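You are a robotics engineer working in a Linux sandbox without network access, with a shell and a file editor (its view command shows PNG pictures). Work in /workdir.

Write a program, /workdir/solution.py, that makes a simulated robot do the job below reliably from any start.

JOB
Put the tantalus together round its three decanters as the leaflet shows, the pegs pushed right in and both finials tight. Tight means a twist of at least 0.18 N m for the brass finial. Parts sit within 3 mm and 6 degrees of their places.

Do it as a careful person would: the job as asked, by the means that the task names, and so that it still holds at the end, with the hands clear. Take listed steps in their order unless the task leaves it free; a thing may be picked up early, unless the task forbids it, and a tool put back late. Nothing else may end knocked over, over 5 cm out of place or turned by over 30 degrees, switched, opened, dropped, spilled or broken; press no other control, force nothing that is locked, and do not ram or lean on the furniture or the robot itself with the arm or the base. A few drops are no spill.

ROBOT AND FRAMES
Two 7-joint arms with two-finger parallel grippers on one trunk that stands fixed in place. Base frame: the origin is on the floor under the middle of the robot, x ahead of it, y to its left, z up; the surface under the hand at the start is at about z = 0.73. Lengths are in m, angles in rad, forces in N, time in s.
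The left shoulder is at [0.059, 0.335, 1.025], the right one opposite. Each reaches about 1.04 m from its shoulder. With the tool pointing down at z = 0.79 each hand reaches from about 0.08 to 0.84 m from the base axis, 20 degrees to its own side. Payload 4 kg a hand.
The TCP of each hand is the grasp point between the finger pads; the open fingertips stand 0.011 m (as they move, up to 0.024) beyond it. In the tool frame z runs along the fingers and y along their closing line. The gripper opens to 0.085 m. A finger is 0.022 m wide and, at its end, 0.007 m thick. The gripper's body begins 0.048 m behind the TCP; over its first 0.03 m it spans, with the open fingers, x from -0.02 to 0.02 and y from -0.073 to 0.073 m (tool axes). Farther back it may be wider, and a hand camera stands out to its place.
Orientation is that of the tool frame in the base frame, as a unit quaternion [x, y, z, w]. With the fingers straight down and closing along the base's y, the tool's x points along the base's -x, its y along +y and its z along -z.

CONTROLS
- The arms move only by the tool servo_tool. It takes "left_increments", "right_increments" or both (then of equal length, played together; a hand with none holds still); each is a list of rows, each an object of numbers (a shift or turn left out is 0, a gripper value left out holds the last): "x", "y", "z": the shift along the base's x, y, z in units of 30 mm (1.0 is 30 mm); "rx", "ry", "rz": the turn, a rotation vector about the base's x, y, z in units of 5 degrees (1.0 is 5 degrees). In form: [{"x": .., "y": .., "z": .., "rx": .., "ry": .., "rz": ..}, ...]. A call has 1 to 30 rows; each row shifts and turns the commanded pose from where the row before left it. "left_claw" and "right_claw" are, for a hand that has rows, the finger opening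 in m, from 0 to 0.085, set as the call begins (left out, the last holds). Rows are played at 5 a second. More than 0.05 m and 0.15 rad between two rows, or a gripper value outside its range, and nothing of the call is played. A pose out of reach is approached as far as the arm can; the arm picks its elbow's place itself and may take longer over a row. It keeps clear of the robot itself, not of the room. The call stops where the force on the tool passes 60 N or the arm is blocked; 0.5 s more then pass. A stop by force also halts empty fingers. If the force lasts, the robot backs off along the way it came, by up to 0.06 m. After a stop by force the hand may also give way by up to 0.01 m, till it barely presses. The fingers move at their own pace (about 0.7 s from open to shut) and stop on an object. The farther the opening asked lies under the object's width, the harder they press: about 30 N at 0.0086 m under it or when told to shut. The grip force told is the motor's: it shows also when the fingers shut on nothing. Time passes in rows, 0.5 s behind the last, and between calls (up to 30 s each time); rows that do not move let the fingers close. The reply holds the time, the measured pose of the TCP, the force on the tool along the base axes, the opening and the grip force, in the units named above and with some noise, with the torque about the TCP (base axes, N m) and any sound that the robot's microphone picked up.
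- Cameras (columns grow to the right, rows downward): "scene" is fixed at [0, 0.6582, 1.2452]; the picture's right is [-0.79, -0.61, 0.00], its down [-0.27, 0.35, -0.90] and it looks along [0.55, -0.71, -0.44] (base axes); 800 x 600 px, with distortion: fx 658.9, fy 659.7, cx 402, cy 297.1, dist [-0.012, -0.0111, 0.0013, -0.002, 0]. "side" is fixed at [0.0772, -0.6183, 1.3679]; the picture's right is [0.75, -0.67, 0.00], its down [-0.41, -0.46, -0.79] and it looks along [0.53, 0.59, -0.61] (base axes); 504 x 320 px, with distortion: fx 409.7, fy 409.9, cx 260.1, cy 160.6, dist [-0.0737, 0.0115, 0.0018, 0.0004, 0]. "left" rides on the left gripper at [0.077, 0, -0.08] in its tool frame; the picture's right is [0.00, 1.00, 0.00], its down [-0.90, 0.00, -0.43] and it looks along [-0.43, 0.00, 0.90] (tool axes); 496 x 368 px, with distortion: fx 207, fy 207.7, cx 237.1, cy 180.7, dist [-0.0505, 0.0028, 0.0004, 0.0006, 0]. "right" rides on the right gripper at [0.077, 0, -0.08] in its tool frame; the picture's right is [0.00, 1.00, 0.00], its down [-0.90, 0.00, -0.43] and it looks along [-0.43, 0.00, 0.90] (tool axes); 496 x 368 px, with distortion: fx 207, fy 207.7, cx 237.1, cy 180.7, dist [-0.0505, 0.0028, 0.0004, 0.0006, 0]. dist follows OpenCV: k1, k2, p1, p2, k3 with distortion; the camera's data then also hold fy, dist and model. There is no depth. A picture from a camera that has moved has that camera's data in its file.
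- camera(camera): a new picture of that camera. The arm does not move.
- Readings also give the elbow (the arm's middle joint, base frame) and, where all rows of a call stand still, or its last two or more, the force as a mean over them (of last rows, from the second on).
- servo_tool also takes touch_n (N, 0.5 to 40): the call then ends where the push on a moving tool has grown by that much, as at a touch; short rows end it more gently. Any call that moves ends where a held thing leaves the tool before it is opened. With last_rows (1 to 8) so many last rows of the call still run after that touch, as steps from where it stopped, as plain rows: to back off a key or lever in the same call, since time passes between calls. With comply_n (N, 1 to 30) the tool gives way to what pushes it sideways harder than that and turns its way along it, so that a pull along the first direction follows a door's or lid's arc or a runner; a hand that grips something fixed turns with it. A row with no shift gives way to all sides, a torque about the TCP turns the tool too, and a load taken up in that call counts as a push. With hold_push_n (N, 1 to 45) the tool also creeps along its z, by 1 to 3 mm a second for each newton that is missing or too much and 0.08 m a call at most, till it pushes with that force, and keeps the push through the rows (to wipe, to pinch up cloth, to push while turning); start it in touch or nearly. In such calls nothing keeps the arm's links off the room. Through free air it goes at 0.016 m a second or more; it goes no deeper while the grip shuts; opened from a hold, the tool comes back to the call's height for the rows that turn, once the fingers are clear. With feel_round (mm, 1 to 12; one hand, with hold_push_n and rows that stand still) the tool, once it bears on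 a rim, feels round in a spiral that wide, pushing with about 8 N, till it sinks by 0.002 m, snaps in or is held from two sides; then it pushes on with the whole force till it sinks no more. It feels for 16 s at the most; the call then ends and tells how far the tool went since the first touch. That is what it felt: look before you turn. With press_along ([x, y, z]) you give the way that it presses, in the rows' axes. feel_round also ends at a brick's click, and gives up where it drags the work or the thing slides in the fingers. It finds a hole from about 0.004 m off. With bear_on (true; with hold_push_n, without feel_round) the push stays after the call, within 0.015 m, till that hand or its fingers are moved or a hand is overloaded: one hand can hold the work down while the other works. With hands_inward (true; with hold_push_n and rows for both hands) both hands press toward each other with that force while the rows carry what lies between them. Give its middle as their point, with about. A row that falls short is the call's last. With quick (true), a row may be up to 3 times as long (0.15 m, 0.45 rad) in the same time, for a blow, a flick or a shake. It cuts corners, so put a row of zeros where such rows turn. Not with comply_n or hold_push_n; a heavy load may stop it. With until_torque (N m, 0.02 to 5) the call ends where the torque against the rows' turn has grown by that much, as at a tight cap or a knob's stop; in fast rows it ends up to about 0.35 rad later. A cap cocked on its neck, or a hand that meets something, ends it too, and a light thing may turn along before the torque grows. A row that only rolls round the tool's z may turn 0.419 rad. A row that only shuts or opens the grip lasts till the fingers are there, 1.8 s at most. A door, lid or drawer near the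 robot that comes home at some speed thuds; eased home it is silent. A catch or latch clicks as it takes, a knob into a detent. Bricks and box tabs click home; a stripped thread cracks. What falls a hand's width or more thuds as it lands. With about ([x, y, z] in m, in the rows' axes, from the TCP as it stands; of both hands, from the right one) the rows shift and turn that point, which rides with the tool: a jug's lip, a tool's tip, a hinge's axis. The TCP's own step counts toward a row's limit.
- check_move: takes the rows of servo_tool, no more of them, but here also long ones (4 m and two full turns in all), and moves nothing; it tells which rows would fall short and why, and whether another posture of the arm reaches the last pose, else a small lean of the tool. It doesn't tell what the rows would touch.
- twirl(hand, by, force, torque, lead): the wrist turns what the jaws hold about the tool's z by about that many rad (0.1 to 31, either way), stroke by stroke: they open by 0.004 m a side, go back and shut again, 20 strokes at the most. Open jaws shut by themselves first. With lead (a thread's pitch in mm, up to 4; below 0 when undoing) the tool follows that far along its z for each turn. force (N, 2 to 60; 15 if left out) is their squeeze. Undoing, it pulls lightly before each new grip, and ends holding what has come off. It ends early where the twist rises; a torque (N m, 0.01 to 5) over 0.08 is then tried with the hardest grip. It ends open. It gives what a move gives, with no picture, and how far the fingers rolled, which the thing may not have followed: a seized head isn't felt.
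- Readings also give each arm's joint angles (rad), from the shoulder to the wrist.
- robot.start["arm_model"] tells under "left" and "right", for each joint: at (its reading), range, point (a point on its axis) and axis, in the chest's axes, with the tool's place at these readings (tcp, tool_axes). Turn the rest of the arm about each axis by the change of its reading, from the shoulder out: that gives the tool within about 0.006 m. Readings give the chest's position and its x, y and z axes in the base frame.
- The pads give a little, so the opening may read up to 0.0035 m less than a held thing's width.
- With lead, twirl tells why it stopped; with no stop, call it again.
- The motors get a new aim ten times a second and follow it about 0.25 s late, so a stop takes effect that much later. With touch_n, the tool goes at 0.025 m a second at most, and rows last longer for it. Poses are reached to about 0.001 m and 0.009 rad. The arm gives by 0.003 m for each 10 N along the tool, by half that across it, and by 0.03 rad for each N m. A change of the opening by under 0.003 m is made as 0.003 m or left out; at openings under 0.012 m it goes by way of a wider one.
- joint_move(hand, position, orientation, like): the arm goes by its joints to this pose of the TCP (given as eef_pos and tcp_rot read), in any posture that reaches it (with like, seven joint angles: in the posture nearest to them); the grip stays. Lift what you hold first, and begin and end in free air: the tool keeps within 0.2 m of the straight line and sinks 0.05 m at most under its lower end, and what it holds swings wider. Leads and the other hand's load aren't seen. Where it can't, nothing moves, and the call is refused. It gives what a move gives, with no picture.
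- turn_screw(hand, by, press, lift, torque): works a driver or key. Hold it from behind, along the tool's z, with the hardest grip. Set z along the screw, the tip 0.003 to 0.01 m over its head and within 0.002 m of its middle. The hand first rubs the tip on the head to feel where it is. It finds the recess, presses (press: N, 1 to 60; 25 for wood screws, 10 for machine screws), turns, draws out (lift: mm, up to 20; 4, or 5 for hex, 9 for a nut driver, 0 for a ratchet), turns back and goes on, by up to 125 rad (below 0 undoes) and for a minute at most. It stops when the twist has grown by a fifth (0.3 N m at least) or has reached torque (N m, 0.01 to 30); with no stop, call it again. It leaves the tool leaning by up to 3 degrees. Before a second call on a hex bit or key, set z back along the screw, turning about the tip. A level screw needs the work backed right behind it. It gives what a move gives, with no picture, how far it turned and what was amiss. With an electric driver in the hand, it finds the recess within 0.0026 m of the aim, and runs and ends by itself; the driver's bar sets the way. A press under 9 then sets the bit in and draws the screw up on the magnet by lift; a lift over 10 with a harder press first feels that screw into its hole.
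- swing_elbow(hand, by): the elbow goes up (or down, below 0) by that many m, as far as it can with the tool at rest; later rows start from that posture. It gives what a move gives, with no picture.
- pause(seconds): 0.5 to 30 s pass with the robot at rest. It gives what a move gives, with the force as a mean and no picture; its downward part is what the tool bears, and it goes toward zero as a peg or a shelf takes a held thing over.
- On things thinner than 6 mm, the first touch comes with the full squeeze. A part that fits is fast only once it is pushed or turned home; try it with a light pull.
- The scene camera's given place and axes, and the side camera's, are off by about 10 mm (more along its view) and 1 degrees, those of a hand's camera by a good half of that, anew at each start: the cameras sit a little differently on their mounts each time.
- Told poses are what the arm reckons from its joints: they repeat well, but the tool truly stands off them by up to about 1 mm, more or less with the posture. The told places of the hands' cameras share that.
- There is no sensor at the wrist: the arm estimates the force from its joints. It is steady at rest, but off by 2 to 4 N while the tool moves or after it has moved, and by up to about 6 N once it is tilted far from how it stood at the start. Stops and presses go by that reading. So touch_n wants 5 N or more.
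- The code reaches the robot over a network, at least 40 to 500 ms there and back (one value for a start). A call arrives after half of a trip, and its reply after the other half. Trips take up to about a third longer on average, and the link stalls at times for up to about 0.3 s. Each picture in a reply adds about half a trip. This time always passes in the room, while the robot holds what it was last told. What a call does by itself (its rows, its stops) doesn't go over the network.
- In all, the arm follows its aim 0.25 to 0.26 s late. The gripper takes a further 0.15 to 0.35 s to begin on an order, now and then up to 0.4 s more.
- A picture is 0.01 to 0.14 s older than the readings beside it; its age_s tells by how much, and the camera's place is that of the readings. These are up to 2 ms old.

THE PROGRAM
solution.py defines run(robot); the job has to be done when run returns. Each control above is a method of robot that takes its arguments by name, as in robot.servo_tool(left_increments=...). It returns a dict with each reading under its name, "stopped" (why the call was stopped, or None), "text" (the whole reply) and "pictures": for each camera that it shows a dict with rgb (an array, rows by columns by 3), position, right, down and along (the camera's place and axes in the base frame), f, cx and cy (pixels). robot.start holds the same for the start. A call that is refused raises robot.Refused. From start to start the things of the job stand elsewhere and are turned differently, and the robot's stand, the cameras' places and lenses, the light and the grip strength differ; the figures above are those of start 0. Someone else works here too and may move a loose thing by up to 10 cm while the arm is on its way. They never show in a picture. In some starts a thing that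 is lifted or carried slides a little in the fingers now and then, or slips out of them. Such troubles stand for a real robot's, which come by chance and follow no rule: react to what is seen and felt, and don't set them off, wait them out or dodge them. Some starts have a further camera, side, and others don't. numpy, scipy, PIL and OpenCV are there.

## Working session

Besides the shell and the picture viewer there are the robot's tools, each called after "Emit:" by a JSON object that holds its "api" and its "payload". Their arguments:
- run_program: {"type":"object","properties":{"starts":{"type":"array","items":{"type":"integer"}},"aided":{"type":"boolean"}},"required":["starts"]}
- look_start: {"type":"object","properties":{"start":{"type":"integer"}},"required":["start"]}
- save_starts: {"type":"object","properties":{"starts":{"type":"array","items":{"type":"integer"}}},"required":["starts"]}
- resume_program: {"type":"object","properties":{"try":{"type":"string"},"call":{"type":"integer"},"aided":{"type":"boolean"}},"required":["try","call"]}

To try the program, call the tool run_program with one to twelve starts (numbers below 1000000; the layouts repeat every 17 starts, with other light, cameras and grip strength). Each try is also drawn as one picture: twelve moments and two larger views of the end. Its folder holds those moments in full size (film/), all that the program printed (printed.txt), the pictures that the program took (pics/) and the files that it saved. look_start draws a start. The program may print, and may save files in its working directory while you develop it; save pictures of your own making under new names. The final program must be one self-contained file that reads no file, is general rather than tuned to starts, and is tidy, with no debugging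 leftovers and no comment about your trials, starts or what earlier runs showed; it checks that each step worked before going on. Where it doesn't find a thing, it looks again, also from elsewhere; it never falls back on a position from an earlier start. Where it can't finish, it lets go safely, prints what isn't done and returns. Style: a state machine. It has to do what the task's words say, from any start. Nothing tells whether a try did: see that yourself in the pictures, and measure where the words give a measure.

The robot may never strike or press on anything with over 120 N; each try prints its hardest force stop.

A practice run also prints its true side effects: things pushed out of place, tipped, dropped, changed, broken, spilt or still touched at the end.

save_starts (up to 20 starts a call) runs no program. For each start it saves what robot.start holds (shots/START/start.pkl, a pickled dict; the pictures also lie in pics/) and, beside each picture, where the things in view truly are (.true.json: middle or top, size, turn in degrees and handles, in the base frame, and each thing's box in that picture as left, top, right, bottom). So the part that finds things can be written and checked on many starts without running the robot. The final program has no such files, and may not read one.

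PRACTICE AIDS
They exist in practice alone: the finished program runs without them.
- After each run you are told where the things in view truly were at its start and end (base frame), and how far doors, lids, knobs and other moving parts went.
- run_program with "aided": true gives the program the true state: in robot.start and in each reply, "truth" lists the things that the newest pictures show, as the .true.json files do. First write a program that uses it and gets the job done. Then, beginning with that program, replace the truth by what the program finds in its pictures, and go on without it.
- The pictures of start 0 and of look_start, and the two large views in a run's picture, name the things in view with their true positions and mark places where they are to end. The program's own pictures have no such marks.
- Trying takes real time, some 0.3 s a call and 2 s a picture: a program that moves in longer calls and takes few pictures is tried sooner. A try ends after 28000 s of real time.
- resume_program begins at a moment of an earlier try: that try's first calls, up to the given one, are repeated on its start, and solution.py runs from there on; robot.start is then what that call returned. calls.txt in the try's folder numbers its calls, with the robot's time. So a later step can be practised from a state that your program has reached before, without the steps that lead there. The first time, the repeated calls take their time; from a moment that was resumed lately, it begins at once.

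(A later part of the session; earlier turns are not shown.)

```bash
cd /workdir && cat src/d_paths.py src/e_plans.py
```

```text
# ---------------------------------------------------------------- reach and paths

SHOULDERS = {hand: np.array([0.06, 0.335 * OUTWARD[hand], 1.025]) for hand in HANDS}
UPPER_ARM, FOREARM, WRIST = 0.4208, 0.3143, 0.3095
BERTH = 20 * MM


def reach(hand, tools):
    """For tool poses: the span from shoulder to wrist, and the forearm's direction with the elbow up."""
    span = tools[..., :3, 3] - WRIST * tools[..., :3, 2] - SHOULDERS[hand]
    length, along = norm(span, axis=-1, keepdims=True), unit(span)
    up = unit(Z - along * along[..., 2:])
    cos = np.clip((FOREARM ** 2 + length ** 2 - UPPER_ARM ** 2) / (2 * FOREARM * length), -1, 1)
    return span, along * cos - up * np.sqrt(1 - cos ** 2)


def posture(hand, tools):
    """For tool poses: the wrist's distance and bearing from the shoulder, its bend and twist."""
    span, forearm = reach(hand, tools)
    x, y, z = np.einsum("...ij,...i->j...", tools[..., :3, :3], forearm)
    return (norm(span, axis=-1), np.arctan2(span[..., 1], span[..., 0]),
            np.arccos(z.clip(-1, 1)), np.arctan2(-y, -x) % (2 * np.pi))


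def skeleton(hand, tools):
    """For each tool pose, points along the arm from its shoulder to the hand's body."""
    span, forearm = reach(hand, tools)
    joints = [0 * span, span - FOREARM * forearm, span, span + 0.6 * WRIST * tools[..., :3, 2]]
    return SHOULDERS[hand] + np.concatenate(
        [np.linspace(a, b, 10, axis=-2) for a, b in zip(joints, joints[1:])], -2)


def to_poses(states):
    """Tool poses for states: a place, a lean about two axes and a heading."""
    lean = states[..., 3:] * (1, 1, 0)
    return shift(states[..., :3]) @ turn(states[..., 5:] * Z) @ turn(lean) @ DOWN


def wound(angle, near):
    """An angle with the whole turns added that bring it nearest to another."""
    return angle + 2 * np.pi * np.round((near - angle) / (2 * np.pi))


def to_states(hand, tools, twist=None):
    """The states of tool poses, with the heading wound as the wrist is, or would be."""
    up = -tools[..., :3, 2]
    lean = unit(np.cross(Z, up)) * np.arccos(up[..., 2:].clip(-1, 1))
    level = turn(-lean) @ tools @ DOWN
    _, bearing, _, likely = posture(hand, tools)
    heading = wound(np.arctan2(level[..., 1, 0], level[..., 0, 0]),
                    bearing + (likely if twist is None else twist))
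    lean = np.einsum("...ij,...i->...j", level[..., :3, :3], lean)
    return np.concatenate([tools[..., :3, 3], lean[..., :2], heading[..., None]], -1)


def leeway(hand, states):
    """How well the arm reaches states: 1 is with ease, below 0 not at all."""
    length, bearing, bend, twist = posture(hand, to_poses(states))
    twist = wound(twist, states[..., 5] - bearing)
    return np.minimum(1, np.min([(0.728 - length) / 0.06, (length - 0.248) / 0.07,
                                 (1.98 - bend) / 0.2, (bend - 0.25) / 0.45,
                                 (168 * DEG - abs(twist - np.pi)) / (20 * DEG)], axis=0))


def headroom(spheres, tools):
    """For each tool pose, how far the spheres that it carries stay over the table."""
    return (tools[..., 2, :3] @ spheres[:, :3].T - spheres[:, 3]).min(-1) + tools[..., 2, 3] - TABLE


def gaps(spheres, tools, obstacles):
    """For each tool pose the least gap, up to BERTH, between its spheres and the obstacles."""
    centres = apply(tools, spheres[:, :3]).reshape(-1, 3)
    radii = np.tile(spheres[:, 3], len(centres) // len(spheres))
    least = np.full(len(centres), BERTH)
    lows, highs = centres.T - radii - BERTH, centres.T + radii + BERTH
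    for part in obstacles:
        skin = apply(part.pose, part.shape.skin)
        near = np.flatnonzero((lows[1] < skin[:, 1].max()) & (highs[1] > skin[:, 1].min())
                              & (lows[0] < skin[:, 0].max()) & (highs[0] > skin[:, 0].min())
                              & (lows[2] < skin[:, 2].max()))
        if len(near):
            gap = part.shape.distance(apply(inv(part.pose), centres[near])) - radii[near]
            least[near] = np.minimum(least[near], gap)
    return least.reshape(*tools.shape[:-2], len(spheres)).min(-1)


def effort(hand, tools, ways, spheres, obstacles, least_gap=2.5 * MM):
    """The cost of tool poses from which the tool is also to go by each of some shifts.

    It grows where the arm is stretched or the room is tight, and is endless where it can't be done.
    """
    ways = [np.broadcast_to(way, tools.shape[:-2] + (3,)) for way in ways]
    states = to_states(hand, tools)
    ease = np.min([leeway(hand, states + np.concatenate([way, 0 * way], -1))
                   for way in (0 * ways[0], *ways)], axis=0)
    gap = np.where((ease > 0) & (headroom(spheres, tools) > 1.5 * MM), BERTH, -1)
    for way in (0 * ways[0], *ways, *(way / 2 for way in ways)):
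        fine = gap > least_gap
        if fine.any():
            gap[fine] = np.minimum(gap[fine], gaps(spheres, shift(way[fine]) @ tools[fine], obstacles))
    return np.where(gap > least_gap, 1.5 * (1 - ease) ** 2 + 2 * (1 - gap / BERTH) ** 4, np.inf)


def waypoints(hand, start, goal):
    """States that a path between two states may go by."""
    places = [grid((0.3, 0.42, 0.54), np.arange(-0.45, 0.46, 0.15), (0.9, 1.0, 1.1))]
    for end in (start, goal, (start + goal) / 2):
        inward = unit((SHOULDERS[hand] - end[:3]) * (1, 1, 0))
        offsets = grid((0, 0.08, 0.18), (0, 0.03, 0.07, 0.12, 0.18, 0.25))
        places.append(end[:3] + offsets @ [inward, Z])
        places.append(end[:3] - np.outer((0.04, 0.1), to_poses(end)[:3, 2]))
    turns = [start[3:], goal[3:], start[3:] * Z, goal[3:] * Z, (start[3:] + goal[3:]) / 2]
    turns = np.array(turns)[np.unique(np.round(np.array(turns) * 8), axis=0, return_index=True)[1]]
    return np.array([np.r_[place, way] for place in np.vstack(places) for way in turns])


def find_path(hand, start, goal, spheres, obstacles, bounds=None):
    """The states at the corners of a quick, clear path between two states, or None.

    The path gives things a wide berth, except in the lanes that lead from and to its ends.
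    It has its corners within the bounds, which are the least and the greatest x and y.
    """
    ends = np.array([start, goal])
    least_leeway = min(leeway(hand, start) - 0.02, 0)

    def room(states):
        tools = to_poses(states)
        return np.minimum(gaps(spheres, tools, obstacles), headroom(spheres, tools))

    end_gaps = room(ends) - 1.5 * MM

    def allowed(states):
        away = stride(states[:, None] - ends)
        lane = np.maximum(end_gaps, BERTH / 2) + 0.2 * (away - 0.15).clip(0)
        wanted = np.minimum(end_gaps + 0.2 * away, lane).min(1).clip(max=BERTH)
        fine = leeway(hand, states) >= least_leeway
        if fine.any():
            fine[fine] = room(states[fine]) >= wanted[fine]
        return fine

    def joined(a, b):
        states = np.linspace(a, b, int(stride(b - a) / (12 * MM)) + 3)
        return allowed(states[2::5]).all() and allowed(states).all()

    if joined(*ends):
        return ends
    if not allowed(ends[1:]).all():
        return None
    nodes = waypoints(hand, *ends)
    if bounds is not None:
        nodes[:, :2] = nodes[:, :2].clip(np.minimum(bounds[0], ends[:, :2].min(0) - BERTH),
                                         np.maximum(bounds[1], ends[:, :2].max(0) + BERTH))
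    nodes = nodes[allowed(nodes)]
    for way in (1, -1) if end_gaps[0] <= end_gaps[1] else (-1, 1):
        path = link_up(np.vstack([ends[::way], nodes]), joined)
        if path is not None:
            return path[::way]
    return None


def link_up(nodes, joined):
    """A short chain of joined states from the first of some to the second, or None."""
    steps = nodes[:, None] - nodes
    costs = np.hypot(norm(steps[..., :3], axis=-1), 0.25 * norm(steps[..., 3:], axis=-1)) + 0.1
    np.fill_diagonal(costs, 0)
    spent, came_from = {0: 0.0}, {}
    offers = np.full(costs.shape, np.inf)
    offers[0, 2:] = costs[0, 2:] + 1.3 * costs[2:, 1]
    for _ in range(800):
        i, j = np.unravel_index(offers.argmin(), offers.shape)
        if np.isinf(offers[i, j]):
            break
        offers[i, j] = np.inf
        if joined(nodes[i], nodes[j]):
            spent[j], came_from[j] = spent[i] + costs[i, j], i
            offers[j] = spent[j] + costs[j] + 1.3 * costs[:, 1]
            offers[:, list(spent)] = np.inf
            if j == 1:
                chain = [1]
                while chain[0]:
                    chain.insert(0, came_from[chain[0]])
                return nodes[chain]
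    return None


# ---------------------------------------------------------------- grips and plans

HOVER, LIFT, SLACK = 55 * MM, 30 * MM * Z, 18 * MM

Hold = namedtuple("Hold", "pose width opening cost")
Goal = namedtuple("Goal", "pose way hands")
Leg = namedtuple("Leg", "hand hold width opening take leave stop")


def holds(shape, height, width, tilts, backs, rolls=(0,), spin=0, aside=0, cost=0):
    """Tool poses in a part's frame for gripping it at a height on its axis, or aside (mm, degrees).

    The tool is tilted about the closing line, rolled across it, and kept back from the axis.
    The first of each list is the best.
    """
    found = []
    for tilt, back, roll in itertools.product({*tilts, *np.negative(tilts)}, backs,
                                              {*rolls, *np.negative(rolls)}):
        pose = (shift((aside * MM, 0, height * MM)) @ turn(Z * spin * DEG) @ turn(X * roll * DEG)
                @ turn(Y * tilt * DEG) @ DOWN @ shift(-Z * back * MM))
        if gaps(hand_spheres(width * MM + SLACK), pose, [Part("held", shape, pose=UPRIGHT)]) > 2 * MM:
            awkward = abs(abs(tilt) - tilts[0]) / 70 + abs(back - backs[0]) / 10 + abs(roll) / 60
            found.append(Hold(pose, width * MM, width * MM + SLACK, cost + awkward))
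    return found


HOLDS = {
    POST: (holds(POST, 106, 26, (65, 57, 48, 75, 90, 105), (10,), spin=90)
           + holds(POST, 106, 46, (65, 57, 75, 90), (10, 18), cost=0.5)),
    PEG: (holds(PEG, 0, 15, (110,), (15,))
          + holds(PEG, 4, 15, (90, 100), (18, 19.5), cost=0.6)),
    DECANTER: (holds(DECANTER, 123, 29, range(0, 76, 15), (14,))
               + holds(DECANTER, 55, 58, (60, 75, 90), (5,), cost=1.5)),
    STOPPER: (holds(STOPPER, 38, 29, range(0, 121, 15), (10, 14, 17))
              + holds(STOPPER, 5, 16, (115, 100, 130), (16,), cost=1.5)),
    BAR: (holds(BAR, 49.7, 12, (0, 20), (10, 19), (0, 15, 28, 40, 55, 75, 95))
          + [hold for aside in (0, 70, -70, 110, -110)
             for hold in holds(BAR, 6.75, 13.5, (0, 35), (14,), (90,), aside=aside, cost=abs(aside) / 50)]),
    FINIAL: holds(FINIAL, 11.3, 26, range(0, 136, 15), (15.7, 18, 20)),
}
MAKESHIFT_HOLDS = {
    POST: [hold for height in (50, 165) for width, spin in ((26, 90), (46, 0))
           for hold in holds(POST, height, width, (90, 60, 120), (16,), spin=spin, cost=2)],
    PEG: [hold for height, back in ((28, 19.5), (50, 21), (72, 22))
          for hold in (holds(PEG, height, 7, (93,), (back,), cost=2)
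                       + holds(PEG, height, 7, (63, 123), (back + 3,), cost=2))],
    DECANTER: holds(DECANTER, 45, 58, (105, 120, 135), (8,), cost=2),
    STOPPER: (holds(STOPPER, 26, 52, (0, 20, 40), (14, 18), (90,), cost=2)
              + holds(STOPPER, 38, 29, (135, 150), (14,), cost=2)
              + holds(STOPPER, 36, 33, (90, 70, 110, 45, 135, 20, 160), (17,), (25, 50, 70), cost=3)),
    BAR: [hold for side in (-1, 1)
          for hold in (holds(BAR, 30, 12, (90, 100), (16, 19), spin=90, aside=45 * side, cost=2)
                       + holds(BAR, 6.75, 13.5, (0, 25), (14,), (100,), aside=70 * side, cost=3))],
    FINIAL: holds(FINIAL, 12, 26, (90, 70, 110, 45, 135, 20, 160, 0, 180), (19,), (0, 25, 50, 70, 90), cost=2),
}


def rate(shape, options, pose, way, obstacles, least_gap=2.5 * MM):
    """The cost, by hand, hold and spin, of taking or leaving a part that comes or goes by a way."""
    costs = np.empty((len(HANDS), len(options), len(shape.spins)))
    tools = pose @ shape.spins @ np.array([hold.pose for hold in options])[:, None]
    openings = np.array([hold.opening for hold in options])
    for (k, hand), opening in itertools.product(enumerate(HANDS), set(openings)):
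        alike = tools[openings == opening]
        costs[k, openings == opening] = effort(hand, alike, (way, -HOVER * alike[..., :3, 2]),
                                               hand_spheres(opening), obstacles, least_gap)
    return costs


def stops(world, part, keep_free):
    """Free places to put a part down at: for each its pose, its cost and the number of its rest."""
    clearance = world.clearance(world.around() + keep_free)
    spots = FLOOR[::3, ::3][clearance[::3, ::3] > 25 * MM]
    found = []
    for number, rest in enumerate(part.shape.rests[:2] if len(spots) else ()):
        handy = grid((0.4, 0.55)[:1 + (part.shape.round and not number)], (0.3, 0, -0.3), [TABLE])
        far = norm(spots - handy[:, None], axis=-1)
        for heading in headings(part.shape, rest, 8 if number and part.shape is not BAR else 12):
            skin = apply(heading @ rest, part.shape.skin[::2])
            room = clearance[to_cells(spots[:, None] + skin)].min(1)
            tight = np.where(room > 15 * MM, 3 * (1 - room.clip(max=0.06) / 0.06) ** 2, np.inf)
            costs = far.min(0) + tight + 0.5 * number
            chosen = np.unique([(far * pull + tight).argmin(1) for pull in (1, 4)])
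            found += [(shift(spots[k]) @ heading @ rest, costs[k], number) for k in chosen if costs[k] < np.inf]
    return found


def fitting_costs(shape, options, pose):
    """What it adds, by hold and spin, to fit a part in at a pose rather than just leave it there.

    A finial is twirled from straight above, and a peg is fed with the camera over its head.
    """
    costs = np.zeros((len(options), len(shape.spins)))
    costs[len(HOLDS[shape]):] = np.inf
    if shape is FINIAL:
        costs[[hold.pose[2, 2] > -0.999 for hold in options]] = np.inf
    if shape is PEG:
        costs[[hold.pose[2, 0] > 0 for hold in options]] = np.inf
        costs += 2 * abs((pose @ shape.spins)[:, 2, 1])
    return costs


def plan(world, part, goal, obstacles, keep_free, tool_states):
    """Yield first legs, the best first, of ways to bring a part to a goal.

    Without a goal any free place will do. The way may lead by stops on the table, where the
    part is turned over, gripped anew or left for the other hand. A hold costs more each time
    that it has been tried on the part, so that the plans don't go round in circles. Makeshift
    holds, at last with the fingers hardly open, only serve to get a part out of a corner.
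    """
    shape = part.shape
    options = HOLDS[shape] + (MAKESHIFT_HOLDS[shape] if part.snags else [])
    if part.snags > 1:
        options += [hold._replace(opening=hold.width + 6 * MM, cost=hold.cost + 2) for hold in options]
    own = np.array([[hold.cost + 0.4 * part.tried[hand, h] for h, hold in enumerate(options)] for hand in HANDS])
    first = rate(shape, options, part.pose, LIFT, obstacles, (0.5 if part.snags else 1.5) * MM) + own[..., None]
    poses, rates, to_go = [], [], []
    if goal:
        poses, rates, to_go = [goal.pose], [rate(shape, options, goal.pose, goal.way, obstacles)], [0]
        rates[0] += fitting_costs(shape, options, goal.pose)
        rates[0][[hand not in goal.hands for hand in HANDS]] = np.inf
    if np.isinf(first).all() or (goal and np.isinf(rates[0]).all()):
        return
    for by_stops in (False, True) if goal else (True,):
        if by_stops:
            for pose, cost, number in stops(world, part, [] if goal else keep_free):
                poses.append(pose)
                rates.append(rate(shape, options, shift(2 * MM * Z) @ pose, LIFT, obstacles) + cost / 2)
                to_go.append(np.inf if goal or number else cost / 2)
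        if not poses:
            return
        best = np.array(rates).min(-1)
        links = 1 + (best[:, None] + best + own).min((-1, -2))
        for _ in range(3):
            to_go = list(np.minimum(to_go, (links + to_go).min(1)))
        totals = first.min(-1) + best + np.reshape(to_go, (-1, 1, 1))
        legs = []
        for stop, k, h in zip(*np.unravel_index(np.argsort(totals, None)[:12], totals.shape)):
            takes, leaves = (pose @ shape.spins @ options[h].pose for pose in (part.pose, poses[stop]))
            a, b = to_states(HANDS[k], takes), to_states(HANDS[k], leaves)
            costs = (to_go[stop] + first[k, h][:, None] + rates[stop][k, h]
                     + 0.3 * stride(a - tool_states[k])[:, None] + 0.6 * stride(a[:, None] - b))
            for _ in range(3):
                i, j = np.unravel_index(costs.argmin(), costs.shape)
                if costs[i, j] < (20 if by_stops else 3):
                    legs.append((costs[i, j], Leg(HANDS[k], h, options[h].width, options[h].opening, takes[i],
                                                  leaves[j], None if goal and not stop else poses[stop])))
                near = 2 if shape.round else 0
                costs[max(i - near, 0):i + near + 1] = costs[:, max(j - near, 0):j + near + 1] = np.inf
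        yield from (leg for _, leg in sorted(legs, key=lambda entry: entry[0]))


# ---------------------------------------------------------------- the leaflet

class Slot:
    """A place on the plinth for one of some parts, and the slots of what bears it.

    The part goes in along its axis by depth, and waits before that by lead farther out. A light
    touch leaves it short of home by short. All three count along the part's z. A part that
    stands out by more than within has met the rim; out is how far the one in the slot does.
    play is how far a part may be off to the side and still go in.
    """

    def __init__(self, parts, pose, depth, lead, short=0.0, within=13 * MM, hosts=(), play=MM):
        self.parts, self.pose, self.hosts, self.play = parts, pose, hosts, play
        self.depth, self.lead, self.short, self.within = depth, lead, short, within
        self.out, self.done = 0.0, False

    @property
    def part(self):
        return next((part for part in self.parts if part.slot is self), None)

    def place(self, plinth_pose):
        """The pose of a part that is home, given where the parts that bear it stand."""
        pose = plinth_pose @ self.pose
        if self.hosts:
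            spots = np.array([apply(host.part.pose, Z * (self.pose[2, 3] + self.depth - host.pose[2, 3]))[0]
                              for host in self.hosts])
            pose[:2, 3] = spots.mean(0)[:2]
            if len(spots) == 2:
                across = spots[1] - spots[0]
                pose[:3, :3] = turn(Z * np.arctan2(across[1], across[0]))[:3, :3]
        return pose

    def way_out(self, pose):
        """The shift from a part's pose at home to where it waits before going in."""
        return pose[..., :3, 2] * (self.depth + self.lead)


def leaflet(world):
    """The steps of the leaflet, each with the slots that it fills, from left to right."""
    ends, foot = (-POST_SPAN, POST_SPAN), PLINTH_TOP - TENON
    stud = STUD_TOP - POST_TOP
    posts = [Slot(world.posts, shift((x, 0, foot)), TENON, 12 * MM) for x in ends]
    pegs = [Slot(world.pegs, shift((x, -PLINTH_FRONT - PEG_HEAD, PEG_HEIGHT)) @ turn(-X * np.pi / 2),
                 PEG_HEAD - PEG_LENGTH, -8 * MM, -18 * MM, 60 * MM) for x in ends]
    decanters = [Slot([part], shift((k * POCKET_PITCH, 0, POCKET_FLOOR)), PLINTH_TOP - POCKET_FLOOR,
                      12 * MM, within=8 * MM, play=1.6 * MM) for part, k in zip(world.decanters, (-1, 0, 1))]
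    stoppers = [Slot([part], host.pose @ shift(Z * (NECK_TOP - PLUG)), PLUG, 20 * MM, 13 * MM, 13 * MM,
                     [host], 1.4 * MM)
                for part, host in zip(world.stoppers, decanters)]
    bar = [Slot([world.bar], shift(Z * (foot + POST_TOP)), stud, 12 * MM, hosts=posts)]
    finials = [Slot(world.finials, host.pose @ shift(Z * (POST_TOP + BAR_THICK)), stud - BAR_THICK,
                    30 * MM, 6.5 * MM, 9 * MM, [host], 0.7 * MM) for host in posts]
    return dict(posts=posts, pegs=pegs, decanters=decanters, stoppers=stoppers, bar=bar, finials=finials)


SHUT, ROUND_A_PEG = hand_spheres(0), np.vstack([hand_spheres(0), hand_spheres(15 * MM + SLACK)])
PUSHER = (turn(X * np.pi / 2) @ shift((0, -18.7 * MM, 17.3 * MM))
          @ turn(Z * np.pi / 2) @ turn(Y * -20 * DEG) @ DOWN)
WEB_GRIPS = np.array([shift((x, 0, 46.5 * MM)) @ turn(Z * way) @ DOWN
                      for x in (-POCKET_PITCH / 2, POCKET_PITCH / 2) for way in (np.pi / 2, -np.pi / 2)])
WEB, WORK_ROOM = 11.5 * MM, Shape(blocks=[((0, 0, 50), (380, 420, 100))])
PLINTH_BERTH = PLINTH.spheres(radius=12 * MM)


def backstop_poses():
    """Poses of a shut hand that touches the plinth from behind, beside a post at x = 0."""
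    plinth, post = Part("plinth", PLINTH, pose=UPRIGHT), Part("post", POST, pose=shift(Z * 7 * MM))
    back, aside, heading, half = grid((0, 5), (-35, -30, -25, 25, 30, 35), (83, 90, 97), (0, 180)).T * DEG
    tools = (turn(np.outer(back, -X)) @ turn(np.outer(aside, Y))
             @ turn(np.outer(heading + half, Z)) @ DOWN)
    tools[:, :3, 3] = (0, PLINTH_FRONT + 20 * MM, 18 * MM) - 21 * MM * tools[:, :3, 2]
    tools[:, 1, 3] -= gaps(SHUT[SHUT[:, 2] > 5 * MM], tools, [plinth])
    return tools[(gaps(SHUT, tools, [plinth]) > -0.3 * MM) & (gaps(SHUT, tools, [post]) > 8 * MM)]


BACKSTOPS = backstop_poses()


def lane_costs(slot, plinth_poses, obstacles, least_gap=4 * MM):
    """For each hand, the cost of pushing a peg all the way into its slot."""
    poses = plinth_poses @ slot.pose
    return np.array([effort(hand, poses @ PUSHER, [slot.way_out(poses)], ROUND_A_PEG, obstacles, least_gap)
                     for hand in HANDS])


def teams(slot, plinth_pose, obstacles, least_gap=4 * MM):
    """Ways to push a peg, the best first: the cost, the pushing hand and the other's pose."""
    lanes = lane_costs(slot, plinth_pose[None], obstacles, least_gap)[:, 0]
    tools = plinth_pose @ shift(X * slot.pose[0, 3]) @ BACKSTOPS
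    back, home = plinth_pose[:3, 1] * 10 * MM, plinth_pose @ slot.pose
    pushes = shift(np.outer((0, 1), slot.way_out(home))) @ home @ PUSHER
    found = []
    for pusher, backer, lane in zip(HANDS, HANDS[::-1], lanes):
        apart = norm(skeleton(backer, tools)[:, :, None] - np.vstack(skeleton(pusher, pushes)), axis=-1).min((1, 2))
        costs = (lane + np.where(apart > 0.11, ramp(apart, 0.16, 0.11), np.inf)
                 + effort(backer, tools, [back, back - HOVER * tools[:, :3, 2]], SHUT, obstacles, least_gap))
        found += [(cost, pusher, tool) for cost, tool in zip(costs, tools) if np.isfinite(cost)]
    return sorted(found, key=lambda entry: entry[0])


def work_pose(world, steps):
    """A pose of the plinth, near its present one, where the hands get at peg holes and studs."""
    moves = grid(np.arange(-0.09, 0.091, 0.01), np.arange(-0.12, 0.121, 0.006), np.arange(-12, 13, 4) * DEG)
    poses = turn(np.outer(moves[:, 2], Z)) @ world.plinth.pose
    poses[:, :3, 3] = world.plinth.pose[:3, 3] + moves * (1, 1, 0)
    far = norm(moves[:, :2], axis=1)
    costs = 10 * far + 60 * (far - 0.04).clip(0) + 2 * abs(moves[:, 2]) + 0.5 * (stride(moves) > MM)
    fixtures = [part for part in world.fixtures if part.sure]
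    costs[gaps(PLINTH.spheres(), poses, fixtures) < 12 * MM] = np.inf
    pegs = [peg for peg in world.pegs if peg in world.loose()]
    costs[(gaps(PLINTH_BERTH, poses, pegs) < 8 * MM) & (stride(moves) > MM)] += 1
    costs[world.clearance([])[to_cells(apply(poses, PLINTH.skin))].min(1) == 0] += 3
    for peg, finial in zip(steps["pegs"], steps["finials"]):
        costs += lane_costs(peg, poses, fixtures).min(0) if not peg.done else 0
        tools = poses @ finial.pose @ shift(Z * 33 * MM) @ turn(np.outer((0, np.pi), Z))[:, None] @ DOWN
        costs += np.min([effort(hand, tools, [HOVER * Z + spare * X], SHUT, []) + 3 * (not spare)
                         for hand in HANDS for spare in (0, 12 * MM)], axis=(0, 1))
    best, least = None, np.inf
    for k in np.argsort(costs)[:300]:
        if costs[k] >= least:
            break
        cost = costs[k]
        for peg in steps["pegs"]:
            team = teams(peg, poses[k], fixtures)[:1]
            cost += 0 if peg.done else team[0][0] - lane_costs(peg, poses[[k]], fixtures).min() if team else np.inf
        if cost < least:
            best, least = poses[k], cost
    if best is None:
        raise Setback("there is no place for the plinth where the hands get at it")
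    return best
```

```bash
cd /workdir && cat src/f_robot.py
```

```text
# ---------------------------------------------------------------- the robot

ROW_UNITS = np.repeat((30 * MM, 5 * DEG), 3)
OPEN, GIVE_ALONG = 85 * MM, 0.25 * MM


def to_rows(poses):
    steps = (between(a, b) / ROW_UNITS for a, b in zip(poses, poses[1:]))
    return [dict(zip(("x", "y", "z", "rx", "ry", "rz"), map(float, step))) for step in steps]


def straight(start, goal, count):
    """Evenly spaced poses along the straight way to a goal."""
    motion = between(start, goal)
    return [moved(start, motion * (k + 1) / count) for k in range(count)]


def backed(tool, by=HOVER):
    """A tool pose drawn back along the fingers."""
    return tool @ shift(-Z * by)


class Arm:
    """One arm: its last readings, its camera and the part that it holds.

    grip is the tool's pose in the frame of the load, and taken_at its pose when it took the load.
    While the hand is in among things, way_back holds the free pose that it came from. missed
    lists the goals on the way to which it was blocked. A folded wrist is bent the other way
    round, and swivel is the turn of the upper arm, which is 0 with the elbow at its highest.
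    """

    def __init__(self, hand, start):
        self.hand = hand
        self.load = self.grip = self.taken_at = self.way_back = None
        self.missed = []
        self.read(start)
        self.mount = np.eye(4)
        self.camera_in_tool = inv(self.pose) @ camera_pose(start["pictures"][hand])

    def read(self, reply):
        self.pose = shift(reply[self.hand + "_eef_pos"])
        self.pose[:3, :3] = Rotation.from_quat(reply[self.hand + "_tcp_rot"]).as_matrix()
        joints = reply[self.hand + "_joint angles"]
        self.twist, self.folded = np.pi - OUTWARD[self.hand] * joints[6], joints[5] < 0
        self.swivel, self.width = abs(joints[2]), reply[self.hand + "_width"]
        self.force = np.array(reply.get(self.hand + "_mean force", reply[self.hand + "_force"]))
        if self.load:
            self.load.pose = self.pose @ inv(self.grip)

    @property
    def state(self):
        return to_states(self.hand, self.pose, None if self.folded else self.twist)

    @property
    def tangled(self):
        return self.folded or self.swivel > 1.6

    def spheres(self, opening=None):
        """What moves with the tool: the hand, also at a new opening, and its load."""
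        spheres = [hand_spheres(width) for width in (self.width, opening) if width is not None]
        if self.load:
            spheres.append(self.load.shape.spheres(self.grip))
        return np.vstack(spheres)


class Rig:
    """Both arms, moved along lists of tool poses."""

    def __init__(self, robot):
        self.robot = robot
        self.arms = {hand: Arm(hand, robot.start) for hand in HANDS}

    def other(self, arm):
        return self.arms[HANDS[1 - HANDS.index(arm.hand)]]

    def call(self, control, **arguments):
        """Use a control and take its readings in; gives the reply."""
        try:
            reply = getattr(self.robot, control)(**arguments)
        except self.robot.Refused as refusal:
            raise Setback(f"{control} was refused: {refusal}") from refusal
        for arm in self.arms.values():
            arm.read(reply)
        for arm in self.arms.values():
            if arm.load and ("left the tool" in (reply["stopped"] or "") or arm.width < 4 * MM):
                lost, arm.load = arm.load, None
                lost.sure = False
                raise Setback(f"the {lost.name} slipped out of the fingers")
        return reply

    def play(self, paths, claw=None, still=2, **options):
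        """Move arms through equally long lists of poses; tells whether a touch ended the move."""
        rows = {arm: to_rows([arm.pose, *poses]) + [{"x": 0.0}] * still for arm, poses in paths.items()}
        for first in range(0, max(map(len, rows.values())), 30):
            for arm in rows:
                options[arm.hand + "_increments"] = rows[arm][first:first + 30]
                if claw is not None:
                    options[arm.hand + "_claw"] = float(np.clip(claw, 0, OPEN))
            stopped = self.call("servo_tool", **options)["stopped"]
            if stopped and "as much as was asked" in stopped:
                return True
            if stopped:
                raise (Setback if "left the tool" in stopped else Blocked)(stopped)
        return False

    def slide(self, arm, goal, step=15 * MM, **options):
        """Go straight to a tool pose; tells whether a touch ended the move."""
        motion = between(arm.pose, goal)
        count = int(max(norm(motion[:3]) / step, norm(motion[3:]) / min(0.12, 6 * step))) + 1
        return self.play({arm: straight(arm.pose, goal, count)}, **options)

    def settle(self, arm, goal):
        """Go to a near tool pose in free air, correcting for what the joints fall short by."""
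        for _ in range(4):
            error = stride(between(arm.pose, goal) * (1, 1, 1, 0.4, 0.4, 0.4))
            if error < 0.6 * MM or self.slide(arm, goal, 5 * MM, touch_n=12):
                break

    def creep(self, arm, goal, what):
        """Go straight and slowly to a tool pose where nothing should be met."""
        if self.slide(arm, goal, 5 * MM, touch_n=10):
            raise Blocked(f"the {arm.hand} hand met something on its way to the {what}")

    def lower(self, arm, goal):
        """Go down to a tool pose, and a little beyond, unless the load bears; tells whether it does."""
        free = arm.force[2]
        bears = (self.slide(arm, goal, 4 * MM, touch_n=7)
                 or self.slide(arm, shift(-6 * MM * Z) @ goal, 2 * MM, touch_n=7))
        self.play({arm: []}, still=3)
        if arm.force[2] - free > 5:
            self.slide(arm, shift(Z * GIVE_ALONG * (arm.force[2] - free - 3)) @ arm.pose)
        return bears

    def push(self, arm, ahead, distance, limit, stay=None):
        """Push step by step, by a distance or up to a force, and ease off again.

        The hand that is to stay backs the work and keeps its place. Gives how far the push
        went, and the force at its end.
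        """
        starts = {each: each.pose for each in (arm, stay) if each}
        free, step = arm.force, (6 if stay else 2.5) * MM

        def gone():
            moves = [between(start, each.pose)[:3] @ ahead for each, start in starts.items()]
            return moves[0] - sum(moves[1:])

        def force():
            return (free - arm.force) @ ahead

        def advance(by):
            goals = {**starts, arm: shift(ahead * (gone() + by)) @ starts[arm]}
            self.play({each: straight(each.pose, goal, 3) for each, goal in goals.items()}, still=3)

        try:
            for _ in range(45):
                if gone() > distance - MM or force() > limit:
                    break
                advance(min(step, distance - gone() + 1.5 * MM))
            result = gone(), force()
        except Blocked:
            result = gone(), np.inf
        for _ in range(15):
            if force() > 4:
                advance(-step * min(1, force() / 8))
        return result

    def set_claw(self, arm, opening):
        self.play({arm: []}, claw=opening, still=5)

    def can_follow(self, arm, path):
        """Whether the robot itself finds that the arm gets along a path of states."""
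        lengths = stride(np.diff(path, axis=0)) + 1e-6
        counts = 1 + ((30 - len(lengths)) * lengths / lengths.sum()).astype(int)
        states = [np.linspace(a, b, n + 1)[1:] for a, b, n in zip(path, path[1:], counts)]
        rows = to_rows([arm.pose, *to_poses(np.vstack(states))])
        try:
            reply = self.robot.check_move(**{arm.hand + "_increments": rows})
        except self.robot.Refused:
            return False
        return not any("would fall short" in key for key in reply)

    def follow(self, arm, path, claw=None):
        """Travel along a path of states, easing into each corner; a blocked arm goes back."""
        step = (30 if arm.load else 42) * MM
        poses = []
        for a, b in zip(path, path[1:]):
            count = int(max(norm(b[:3] - a[:3]) / step, norm(b[3:] - a[3:]) / 0.135)) + 1
            shares = np.r_[0.5:count, count, count] / count
            poses += list(to_poses(a + np.outer(shares, b - a)))
        try:
            self.play({arm: poses}, claw=claw, still=1)
            if stride(between(arm.pose, poses[-1])) > 6 * MM:
                self.slide(arm, poses[-1])
            if stride(between(arm.pose, poses[-1])) > 6 * MM:
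                raise Blocked(f"the {arm.hand} arm fell short of its goal")
        except Blocked:
            arm.missed.append(poses[-1])
            reached = np.argmin([stride(between(arm.pose, pose)) for pose in poses])
            self.play({arm: [*poses[:reached][::-1], to_poses(path[0])]})
            raise

    def look(self, arm):
        picture = self.robot.camera(camera=arm.hand)["pictures"][arm.hand]
        arm.pose = camera_pose(picture) @ inv(arm.camera_in_tool)
        if arm.load:
            arm.load.pose = arm.pose @ inv(arm.grip)
        return View(picture, arm.mount, arm.pose, arm.width, arm.load)
```

```bash
cd /workdir && cat src/g_skills.py
```

```text
# ---------------------------------------------------------------- skills

HIGH_VIEWS = ((0.45, 0.15, 10), (0.62, 0.22, 20), (0.5, 0.38, 90),
              (0.55, 0.05, 90), (0.5, 0.18, 180), (0.52, 0.17, 260))
USUAL_JOINTS = [0.0, 0.2, 0.0, 1.5, 0.0, 1.4, 1.8]
HEAVIEST = 10.0
SEATED, AMISS = (1.2, 1.2, 1.5, 0.7, 0.7, 1.5), (3, 3, 8, 3, 3, 3)
NUDGES = [np.sqrt(0.9 * k) * np.array([np.cos(2.4 * k), np.sin(2.4 * k)]) for k in range(14)]
PEG_NUDGES = sorted(grid((0, 2.2, -2.2), (0, 2.6, -2.4, 5.2, 7.8)) * MM,
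                    key=lambda nudge: norm((nudge - (0, MM)) * (2, 1)))


def tool_at(hand, x, y, z, heading):
    """The pose of a tool that points down, with y and the heading counted outward."""
    return to_poses(np.array([x, OUTWARD[hand] * y, z, 0, 0, OUTWARD[hand] * heading * DEG]))


class Worker(Rig):
    """What the robot can do with the things on the table: look, take, put down and fit."""

    def __init__(self, robot):
        super().__init__(robot)
        self.world, self.lights, self.keep_free = World(), {}, []

    # ---- getting about

    def obstacles(self, arm, *left_out):
        return self.world.around(arm.load, *left_out) + [Part("hand", HAND, pose=self.other(arm).pose)]

    def inland(self):
        """The bounds within which parts are carried: well over the table."""
        return self.world.top + [[0.08], [-0.08]]

    def try_travel(self, arm, tool, claw=None, most_misses=1):
        """Go to a tool pose by a clear path; tells whether there is one."""
        if sum(stride(between(tool, missed)) < 15 * MM for missed in arm.missed) > most_misses:
            return False
        if arm.swivel > 0.5 and not arm.tangled:
            self.call("swing_elbow", hand=arm.hand, by=0.3)
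        path = find_path(arm.hand, arm.state, to_states(arm.hand, tool), arm.spheres(claw),
                         self.obstacles(arm), self.inland() if arm.load else None)
        if path is None or not self.can_follow(arm, path):
            return False
        self.follow(arm, path, claw)
        return True

    def travel(self, arm, tool, claw=None):
        if not self.try_travel(arm, tool, claw, np.inf):
            raise Setback(f"there is no clear path for the {arm.hand} hand")

    def park(self, arm):
        """Take an arm out of the other's way; one that is tangled gets its usual posture back."""
        parked, high = tool_at(arm.hand, 0.43, 0.47, 1.05, 80), tool_at(arm.hand, 0.44, 0.33, 1.11, 80)
        if not arm.tangled and (stride(between(arm.pose, parked)) < 20 * MM or self.try_travel(arm, parked)):
            return
        for _ in range(6):
            if arm.pose[2, 3] > 1.09 or any(self.try_travel(arm, tool_at(arm.hand, 0.42, 0.3, 1.1, heading))
                                            for heading in (180, 100, 260, 40, 320)):
                self.call("joint_move", hand=arm.hand, position=high[:3, 3].tolist(), like=USUAL_JOINTS,
                          orientation=Rotation.from_matrix(high[:3, :3]).as_quat().tolist())
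                break
            self.creep(arm, shift(LIFT) @ backed(arm.pose, 10 * MM), "free air")
        self.travel(arm, parked)

    def get_ready(self, arm):
        """Leave the table to one arm."""
        self.park(self.other(arm))
        if arm.tangled:
            self.park(arm)

    def approach(self, tools, opening, left_out=(), hands=HANDS, costs=0, hover=HOVER):
        """Hover before the handiest of some tool poses; gives the arm and the pose, or Nones."""
        options = []
        for arm in (self.arms[hand] for hand in hands):
            total = costs + 0.4 * stride(to_states(arm.hand, tools) - arm.state) + effort(
                arm.hand, tools, [-hover * tools[:, :3, 2]], hand_spheres(opening), self.world.around(*left_out))
            options += [(total[k], arm, tools[k]) for k in np.flatnonzero(np.isfinite(total))]
        for _, arm, tool in sorted(options, key=lambda option: option[0])[:8]:
            self.get_ready(arm)
            if self.try_travel(arm, backed(tool, hover), opening):
                return arm, tool
        return None, None

    def withdraw(self, arm):
        """Leave the things by the way that the hand came."""
        self.slide(arm, arm.way_back)
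        arm.way_back = None

    # ---- looking

    def see(self, arm):
        view = self.look(arm)
        view.sort_colours(self.lights[arm.hand])
        return view

    def look_over(self, arm, attempt):
        """Pictures of the table from high up; each further attempt looks from elsewhere."""
        self.get_ready(arm)
        views, other_way = [], np.sin(2.0 * attempt) * np.array([-0.05, 0.08, 25])
        for x, y, heading in HIGH_VIEWS + other_way:
            if any(self.try_travel(arm, tool_at(arm.hand, x, y, z, heading), OPEN) for z in (1.02, 1.07)):
                views.append(self.look(arm))
        if not views:
            raise Setback(f"the {arm.hand} hand gets nowhere to look")
        if arm.hand not in self.lights:
            self.lights[arm.hand] = table_light(views)
        for view in views:
            view.sort_colours(self.lights[arm.hand])
        return views

    def look_round(self, point, distance, hands=HANDS):
        """Pictures of a point from four sides, with the tool a distance from it or more."""
        views = []
        for side in range(4):
            heading, lean, across, farther = grid(90 * side + np.array([-30, 0, 30]), (0, -25, 25),
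                                                  (0, -25, 25), (0, 0.05, 0.11)).T
            states = np.c_[np.tile(point, (len(lean), 1)), np.c_[across, lean, heading] * DEG]
            tools = to_poses(states) @ shift(np.outer(distance + farther, -Z))
            costs = 10 * farther + (abs(across) + abs(lean + 10)) / 80
            clear = gaps(hand_spheres(OPEN), tools, self.world.around()) > 0.9 * BERTH
            arm, _ = self.approach(tools[clear], OPEN, (), hands, costs[clear], 0)
            if arm:
                views.append(self.see(arm))
        return views

    def look_closely(self, part):
        return self.look_round(part.centre, 0.1 + part.shape.half[2])

    def spot(self, part, views, within=np.inf):
        """Note where a part, or the plinth, lies now; that should be near where it was."""
        pose, quality = self.world.follow_up(part, views)
        if quality < FOUND or stride(between(part.pose, pose)) > within:
            part.sure = False
            raise Setback(f"the {part.name} is not where it was")
        self.world.put(part, pose)

    def track(self, arm, view):
        """Note how the load sits in the fingers now."""
        arm.load.pose = self.world.follow_load(arm.load, view, arm.taken_at)
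        arm.grip = inv(arm.load.pose) @ arm.pose

    def locate(self, slot, views):
        """Note where the plinth and what bears a slot stand; gives the slot's place."""
        world, plinth = self.world, self.world.plinth
        for host in slot.hosts:
            world.find_upright(host.part, host.part.shape.like(plinth.pose @ host.pose, host.part.pose), views)
        near = [] if slot.hosts else world.best_views(plinth, plinth.pose, views)
        if near and slot.parts[0].shape is DECANTER:
            pose, quality = world.refit(plinth, plinth.pose, near, 3, STANDING)
            return slot.place(pose if quality > 0.6 else plinth.pose)
        if near:
            self.spot(plinth, near)
        elif slot.parts[0].shape is PEG:
            pose, quality = world.refit(plinth, world.refit(plinth, plinth.pose, views)[0], views, 3)
            world.put(plinth, pose if quality > 0.7 else plinth.pose)
        return slot.place(plinth.pose)

    def measure(self, slot, views):
        """How far a part stands out of its slot, by the views; endless if it is awry or gone."""
        part, home = slot.part, self.locate(slot, views)
        home = part.shape.like(home, part.pose)
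        outs = np.linspace(0, -slot.depth, 10) if part.shape is PEG and len(views) > 2 else []
        fits = []
        for out in [*outs, slot.out]:
            part.pose = home @ shift(Z * np.sign(slot.depth) * out)
            fit = self.world.follow_up(part, views, doubt(SEATED, home), doubt(AMISS, home))
            fits.append((*fit, 0.1 * (out != slot.out)))
        pose, quality, _ = max(fits, key=lambda fit: fit[1] - fit[2])
        middle = shift(part.shape.middle)
        off = between(UPRIGHT, inv(home @ middle) @ pose @ middle)
        if quality < FOUND or norm(off[:2]) > 4 * MM + 0.05 * abs(off[2]) or norm(off[3:]) > 7 * DEG:
            return np.inf
        part.pose, slot.out = shift(home[:3, :3] @ off[:3]) @ home, off[2] * np.sign(slot.depth)
        return slot.out

    def inspect(self, slot, arm):
        """Look how a part sits in its slot; gives how far it stands out."""
        if np.isinf(self.measure(slot, [self.see(arm)])):
            raise Setback(f"the {slot.part.name} is not seen in its place")
        return slot.out

    # ---- taking and leaving

    def take(self, arm, part, leg):
        """Grip a part as a leg says, wherever the camera then shows it to be, and lift it."""
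        hold = inv(part.pose) @ leg.take
        self.travel(arm, backed(leg.take), leg.opening)
        if arm.folded:
            raise Setback(f"the {arm.hand} wrist has folded over on the way")
        for _ in range(3):
            view = self.see(arm)
            self.spot(part, [view], 20 * MM)
            error = stride(between(arm.pose, backed(part.pose @ hold)))
            self.settle(arm, backed(part.pose @ hold))
            if error < 4 * MM:
                break
        arm.way_back = arm.pose
        self.creep(arm, part.pose @ hold, part.name)
        pose, quality = self.world.follow_up(part, [view, self.see(arm)])
        if quality > FOUND and stride(between(arm.pose, pose @ hold)) < 6 * MM:
            part.pose = pose
        self.settle(arm, part.pose @ hold)
        free = arm.force
        self.set_claw(arm, 0)
        if abs(arm.width - leg.width) > 4 * MM:
            self.set_claw(arm, leg.opening)
            part.sure = False
            raise Setback(f"the fingers did not get the {part.name}")
        left_over = between(UPRIGHT, inv(part.pose @ hold) @ arm.pose) * (1, 0, 1, 0, 1, 0)
        arm.load, arm.grip = part, hold @ moved(UPRIGHT, left_over)
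        arm.taken_at, arm.way_back = arm.pose, shift(LIFT) @ arm.pose
        self.withdraw(arm)
        if free[2] - arm.force[2] > HEAVIEST:
            self.slide(arm, arm.taken_at, 3 * MM)
            self.let_go(arm)
            part.sure = self.world.plinth.sure = False
            raise Setback(f"the {part.name} does not come free")

    def let_go(self, arm):
        """Open the fingers and draw them back."""
        arm.load, arm.way_back = None, backed(arm.pose)
        self.set_claw(arm, arm.width + 0.7 * SLACK)
        self.withdraw(arm)

    def put_down(self, arm, pose):
        """Set the load down on the table, from where it hangs over its place."""
        part = arm.load
        self.track(arm, self.see(arm))
        tool = part.shape.like(pose, part.pose) @ arm.grip
        arm.way_back = shift(LIFT) @ tool
        self.settle(arm, arm.way_back)
        self.lower(arm, tool)
        self.let_go(arm)
        part.pose = at_rest(part.shape, part.pose)
        self.spot(part, [self.see(arm)], 20 * MM)

    def put_anywhere(self, arm):
        """Set the load down at the handiest free place."""
        part, spheres, options = arm.load, hand_spheres(arm.width + SLACK), []
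        for pose, cost, _ in stops(self.world, part, self.keep_free):
            poses = pose @ part.shape.spins
            drops = (-headroom(spheres, poses @ arm.grip)).clip(0, 0.02)
            poses = shift(np.outer(drops, Z)) @ poses
            tools = shift(2 * MM * Z) @ poses @ arm.grip
            costs = (cost + 100 * drops + 0.6 * stride(to_states(arm.hand, tools) - arm.state)
                     + effort(arm.hand, tools, [LIFT], spheres, self.obstacles(arm)))
            options += [(costs[k], poses[k]) for k in np.argsort(costs)[:2] if np.isfinite(costs[k])]
        for _, pose in sorted(options, key=lambda option: option[0])[:12]:
            if self.try_travel(arm, shift(LIFT) @ pose @ arm.grip):
                return self.put_down(arm, pose)
        raise Setback(f"there is no place to put the {part.name} down")

    def can_carry(self, arm, part, leg, way):
        """Whether there are clear paths, within the arm's reach, for all of a leg."""
        take, leave = (to_states(arm.hand, tool) for tool in (leg.take, leg.leave))
        hover, lifted, before = (state + np.r_[by, 0, 0, 0] for state, by in (
            (take, -HOVER * leg.take[:3, 2]), (take, LIFT), (leave, way)))
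        laden = np.vstack([hand_spheres(leg.width), part.shape.spheres(inv(part.pose) @ leg.take)])
        there = find_path(arm.hand, arm.state, hover, arm.spheres(leg.opening), self.obstacles(arm))
        if there is None:
            return False
        onward = find_path(arm.hand, lifted, before, laden, self.obstacles(arm, part), self.inland())
        return onward is not None and self.can_follow(arm, np.array([*there, take, *onward, leave]))

    def bring(self, part, goal=None, waiting=()):
        """Do the next move toward a goal, or set a part aside.

        Gives the arm if it now holds the part before the goal. waiting lists the parts for
        which this one is being taken out of the way.
        """
        world, states = self.world, [arm.state for arm in self.arms.values()]
        for leg in itertools.islice(plan(world, part, goal, world.around(part), self.keep_free, states), 30):
            arm, way = self.arms[leg.hand], goal.way if leg.stop is None else LIFT
            self.get_ready(arm)
            part.tried[leg.hand, leg.hold] += 1
            if self.can_carry(arm, part, leg, way):
                pose = leg.leave @ inv(leg.take) @ part.pose
                self.take(arm, part, leg)
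                self.travel(arm, shift(way) @ pose @ arm.grip)
                return arm if leg.stop is None else self.put_down(arm, pose)
        fixed = world.around(part, *(other for other in world.loose() if other not in waiting))
        for leg in itertools.islice(plan(world, part, goal, fixed, self.keep_free, states), 10):
            tools = np.array([leg.take, backed(leg.take), leg.leave, backed(leg.leave)])
            if len(waiting) < 3 and self.clear_away(hand_spheres(leg.opening), tools, (*waiting, part)):
                return None
        part.snags, part.sure = part.snags + 1, False
        raise Setback(f"the hands don't get at the {part.name}")

    def clear_away(self, spheres, tools, waiting=()):
        """Move the loose part that is most in the way of spheres; tells whether there is one."""
        near = {part: gaps(spheres, tools, [part]).min() for part in self.world.loose() if part not in waiting}
        part = min(near, key=near.get, default=None)
        if part is None or near[part] > 8 * MM:
            return False
        self.bring(part, None, waiting)
        return True

    # ---- fitting

    def line_up(self, arm, slot, views):
        """Hold the load squarely before its slot; gives the tool's pose for the load at home."""
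        for _ in range(4):
            views.append(self.see(arm))
            self.track(arm, views[-1])
            home = self.locate(slot, views)
            tool = arm.load.shape.like(home, arm.load.pose) @ arm.grip
            before = shift(slot.way_out(home)) @ tool
            error = stride(between(arm.pose, before))
            if min(headroom(arm.spheres(), before), gaps(hand_spheres(arm.width), before, self.obstacles(arm))) < 0:
                raise Setback(f"the {arm.load.name} sits awry in the fingers")
            if error > 12 * MM:
                self.travel(arm, before)
                views.clear()
            self.settle(arm, before)
            if error < 1.5 * MM:
                break
        arm.way_back = arm.pose
        return tool

    def look_along(self, arm):
        """Pictures from either side of the hand's place, along the load, and back to that place."""
        start, views = arm.pose, []
        along = arm.load.pose[:3, 0] * np.sign(arm.load.pose[:3, 0] @ start[:3, 0])
        for by in (-0.07, 0.1):
            if self.try_travel(arm, shift(along * by + (-0.045, 0, 0.02)) @ start):
                views.append(self.see(arm))
        self.travel(arm, start)
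        return views

    def insert(self, arm, slot):
        """Lower the load into its slot until it bears, trying again where it meets the rim."""
        part, plinth = arm.load, self.world.plinth
        views = self.look_along(arm) if len(slot.hosts) == 2 else []
        for nudge in NUDGES:
            tool = shift(plinth.pose[:3, :2] @ nudge * slot.play) @ self.line_up(arm, slot, views)
            self.settle(arm, shift(Z * (slot.depth + 8 * MM)) @ tool)
            bears, gone = self.lower(arm, shift(Z * slot.short) @ tool), 0
            if part.shape is STOPPER:
                gone, force = self.push(arm, -Z, arm.pose[2, 3] - tool[2, 3] + 7 * MM, 20)
                bears = bears or force > 6
            self.track(arm, self.see(arm))
            slot.out = part.pose[2, 3] - slot.place(plinth.pose)[2, 3]
            if part.shape is DECANTER and slot.out < slot.within:
                self.seat(arm, slot)
            if not bears and slot.out < slot.short - 4 * MM:
                break
            if slot.out < slot.within or gone > 6 * MM:
                part.slot, slot.out, arm.way_back = slot, max(slot.out, 0), None
                return
            self.slide(arm, shift(Z * (slot.depth + slot.lead - slot.out)) @ arm.pose)
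            del views[2 * (len(slot.hosts) == 2):]
        plinth.sure = False
        raise Setback(f"the {part.name} does not go in")

    def seat(self, arm, slot):
        """Lower a load that has caught on the wall of its pocket again, a little to each side."""
        tool = shift(-Z * slot.out) @ arm.pose
        for nudge in NUDGES[1:8]:
            if slot.out > 3 * MM:
                aside = shift([*nudge * slot.play, 0]) @ tool
                self.play({arm: [shift(3 * MM * Z) @ arm.pose, shift(Z * (slot.out + 3 * MM)) @ aside]})
                self.lower(arm, aside)
                slot.out = arm.pose[2, 3] - tool[2, 3]

    def feed(self, arm, stay, slot):
        """Push the peg in the fingers most of the way into its hole, against the other hand.

        A peg that hardly goes has met the rim, unless it draws the plinth along on its way back.
        """
        peg, way = arm.load, slot.short - slot.depth - slot.lead
        for nudge in PEG_NUDGES:
            tool = self.line_up(arm, slot, [])
            home = slot.place(self.world.plinth.pose)
            ahead = home[:3, 2]
            self.settle(arm, shift(slot.way_out(home) + nudge @ [home[:3, 0], Z]) @ tool)
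            peg.slot, slot.out, arm.way_back = slot, -slot.depth, arm.pose
            for limit in (18, 25):
                gone, _ = self.push(arm, ahead, way, limit, stay)
                if gone > 11 * MM - slot.lead:
                    arm.load, arm.way_back = None, backed(arm.pose)
                    gone += self.push(arm, ahead, way - gone, 22, stay)[0]
                    slot.out = way - gone - slot.short
                    peg.pose = home @ shift(-Z * slot.out)
                    self.let_go(arm)
                    return self.inspect(slot, arm)
                self.withdraw(arm)
                if between(self.locate(slot, [self.see(arm)]), home)[:3] @ ahead < 6 * MM:
                    break
            peg.slot = None
        raise Setback("the peg does not go in")

    def back_up(self, stay, tools):
        """Set a shut hand against the back of the plinth, in one of some tool poses."""
        back = self.world.plinth.pose[:3, 1]
        for tool in tools[:10]:
            behind = shift(10 * MM * back) @ tool
            if self.try_travel(stay, backed(behind), 0):
                stay.way_back = backed(behind)
                self.creep(stay, behind, "back of the plinth")
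                return self.creep(stay, shift(-1.5 * MM * back) @ tool, "back of the plinth")
        raise Setback("the other hand does not get behind the plinth")

    def drive_home(self, arm, stay, slot):
        """Push a peg that sticks out with the shut fingertips; tells whether it is then home."""
        for limit in (22, 36):
            home, out = slot.place(self.world.plinth.pose), slot.out
            tool = shift(-home[:3, 2] * (out + 5 * MM)) @ home @ PUSHER
            arm.way_back = backed(tool)
            self.slide(arm, arm.way_back, claw=0)
            self.creep(arm, tool, "peg")
            self.settle(arm, tool)
            gone, force = self.push(arm, home[:3, 2], out + 12 * MM, limit, stay)
            self.slide(arm, shift(-5 * MM * home[:3, 2]) @ arm.pose)
            self.withdraw(arm)
            self.set_claw(arm, 40 * MM)
            slot.out = max(0, out + 5 * MM - gone)
            if (out < 1.5 * MM or self.inspect(slot, arm) < 1.5 * MM) and force > limit:
                return True
        return False
```

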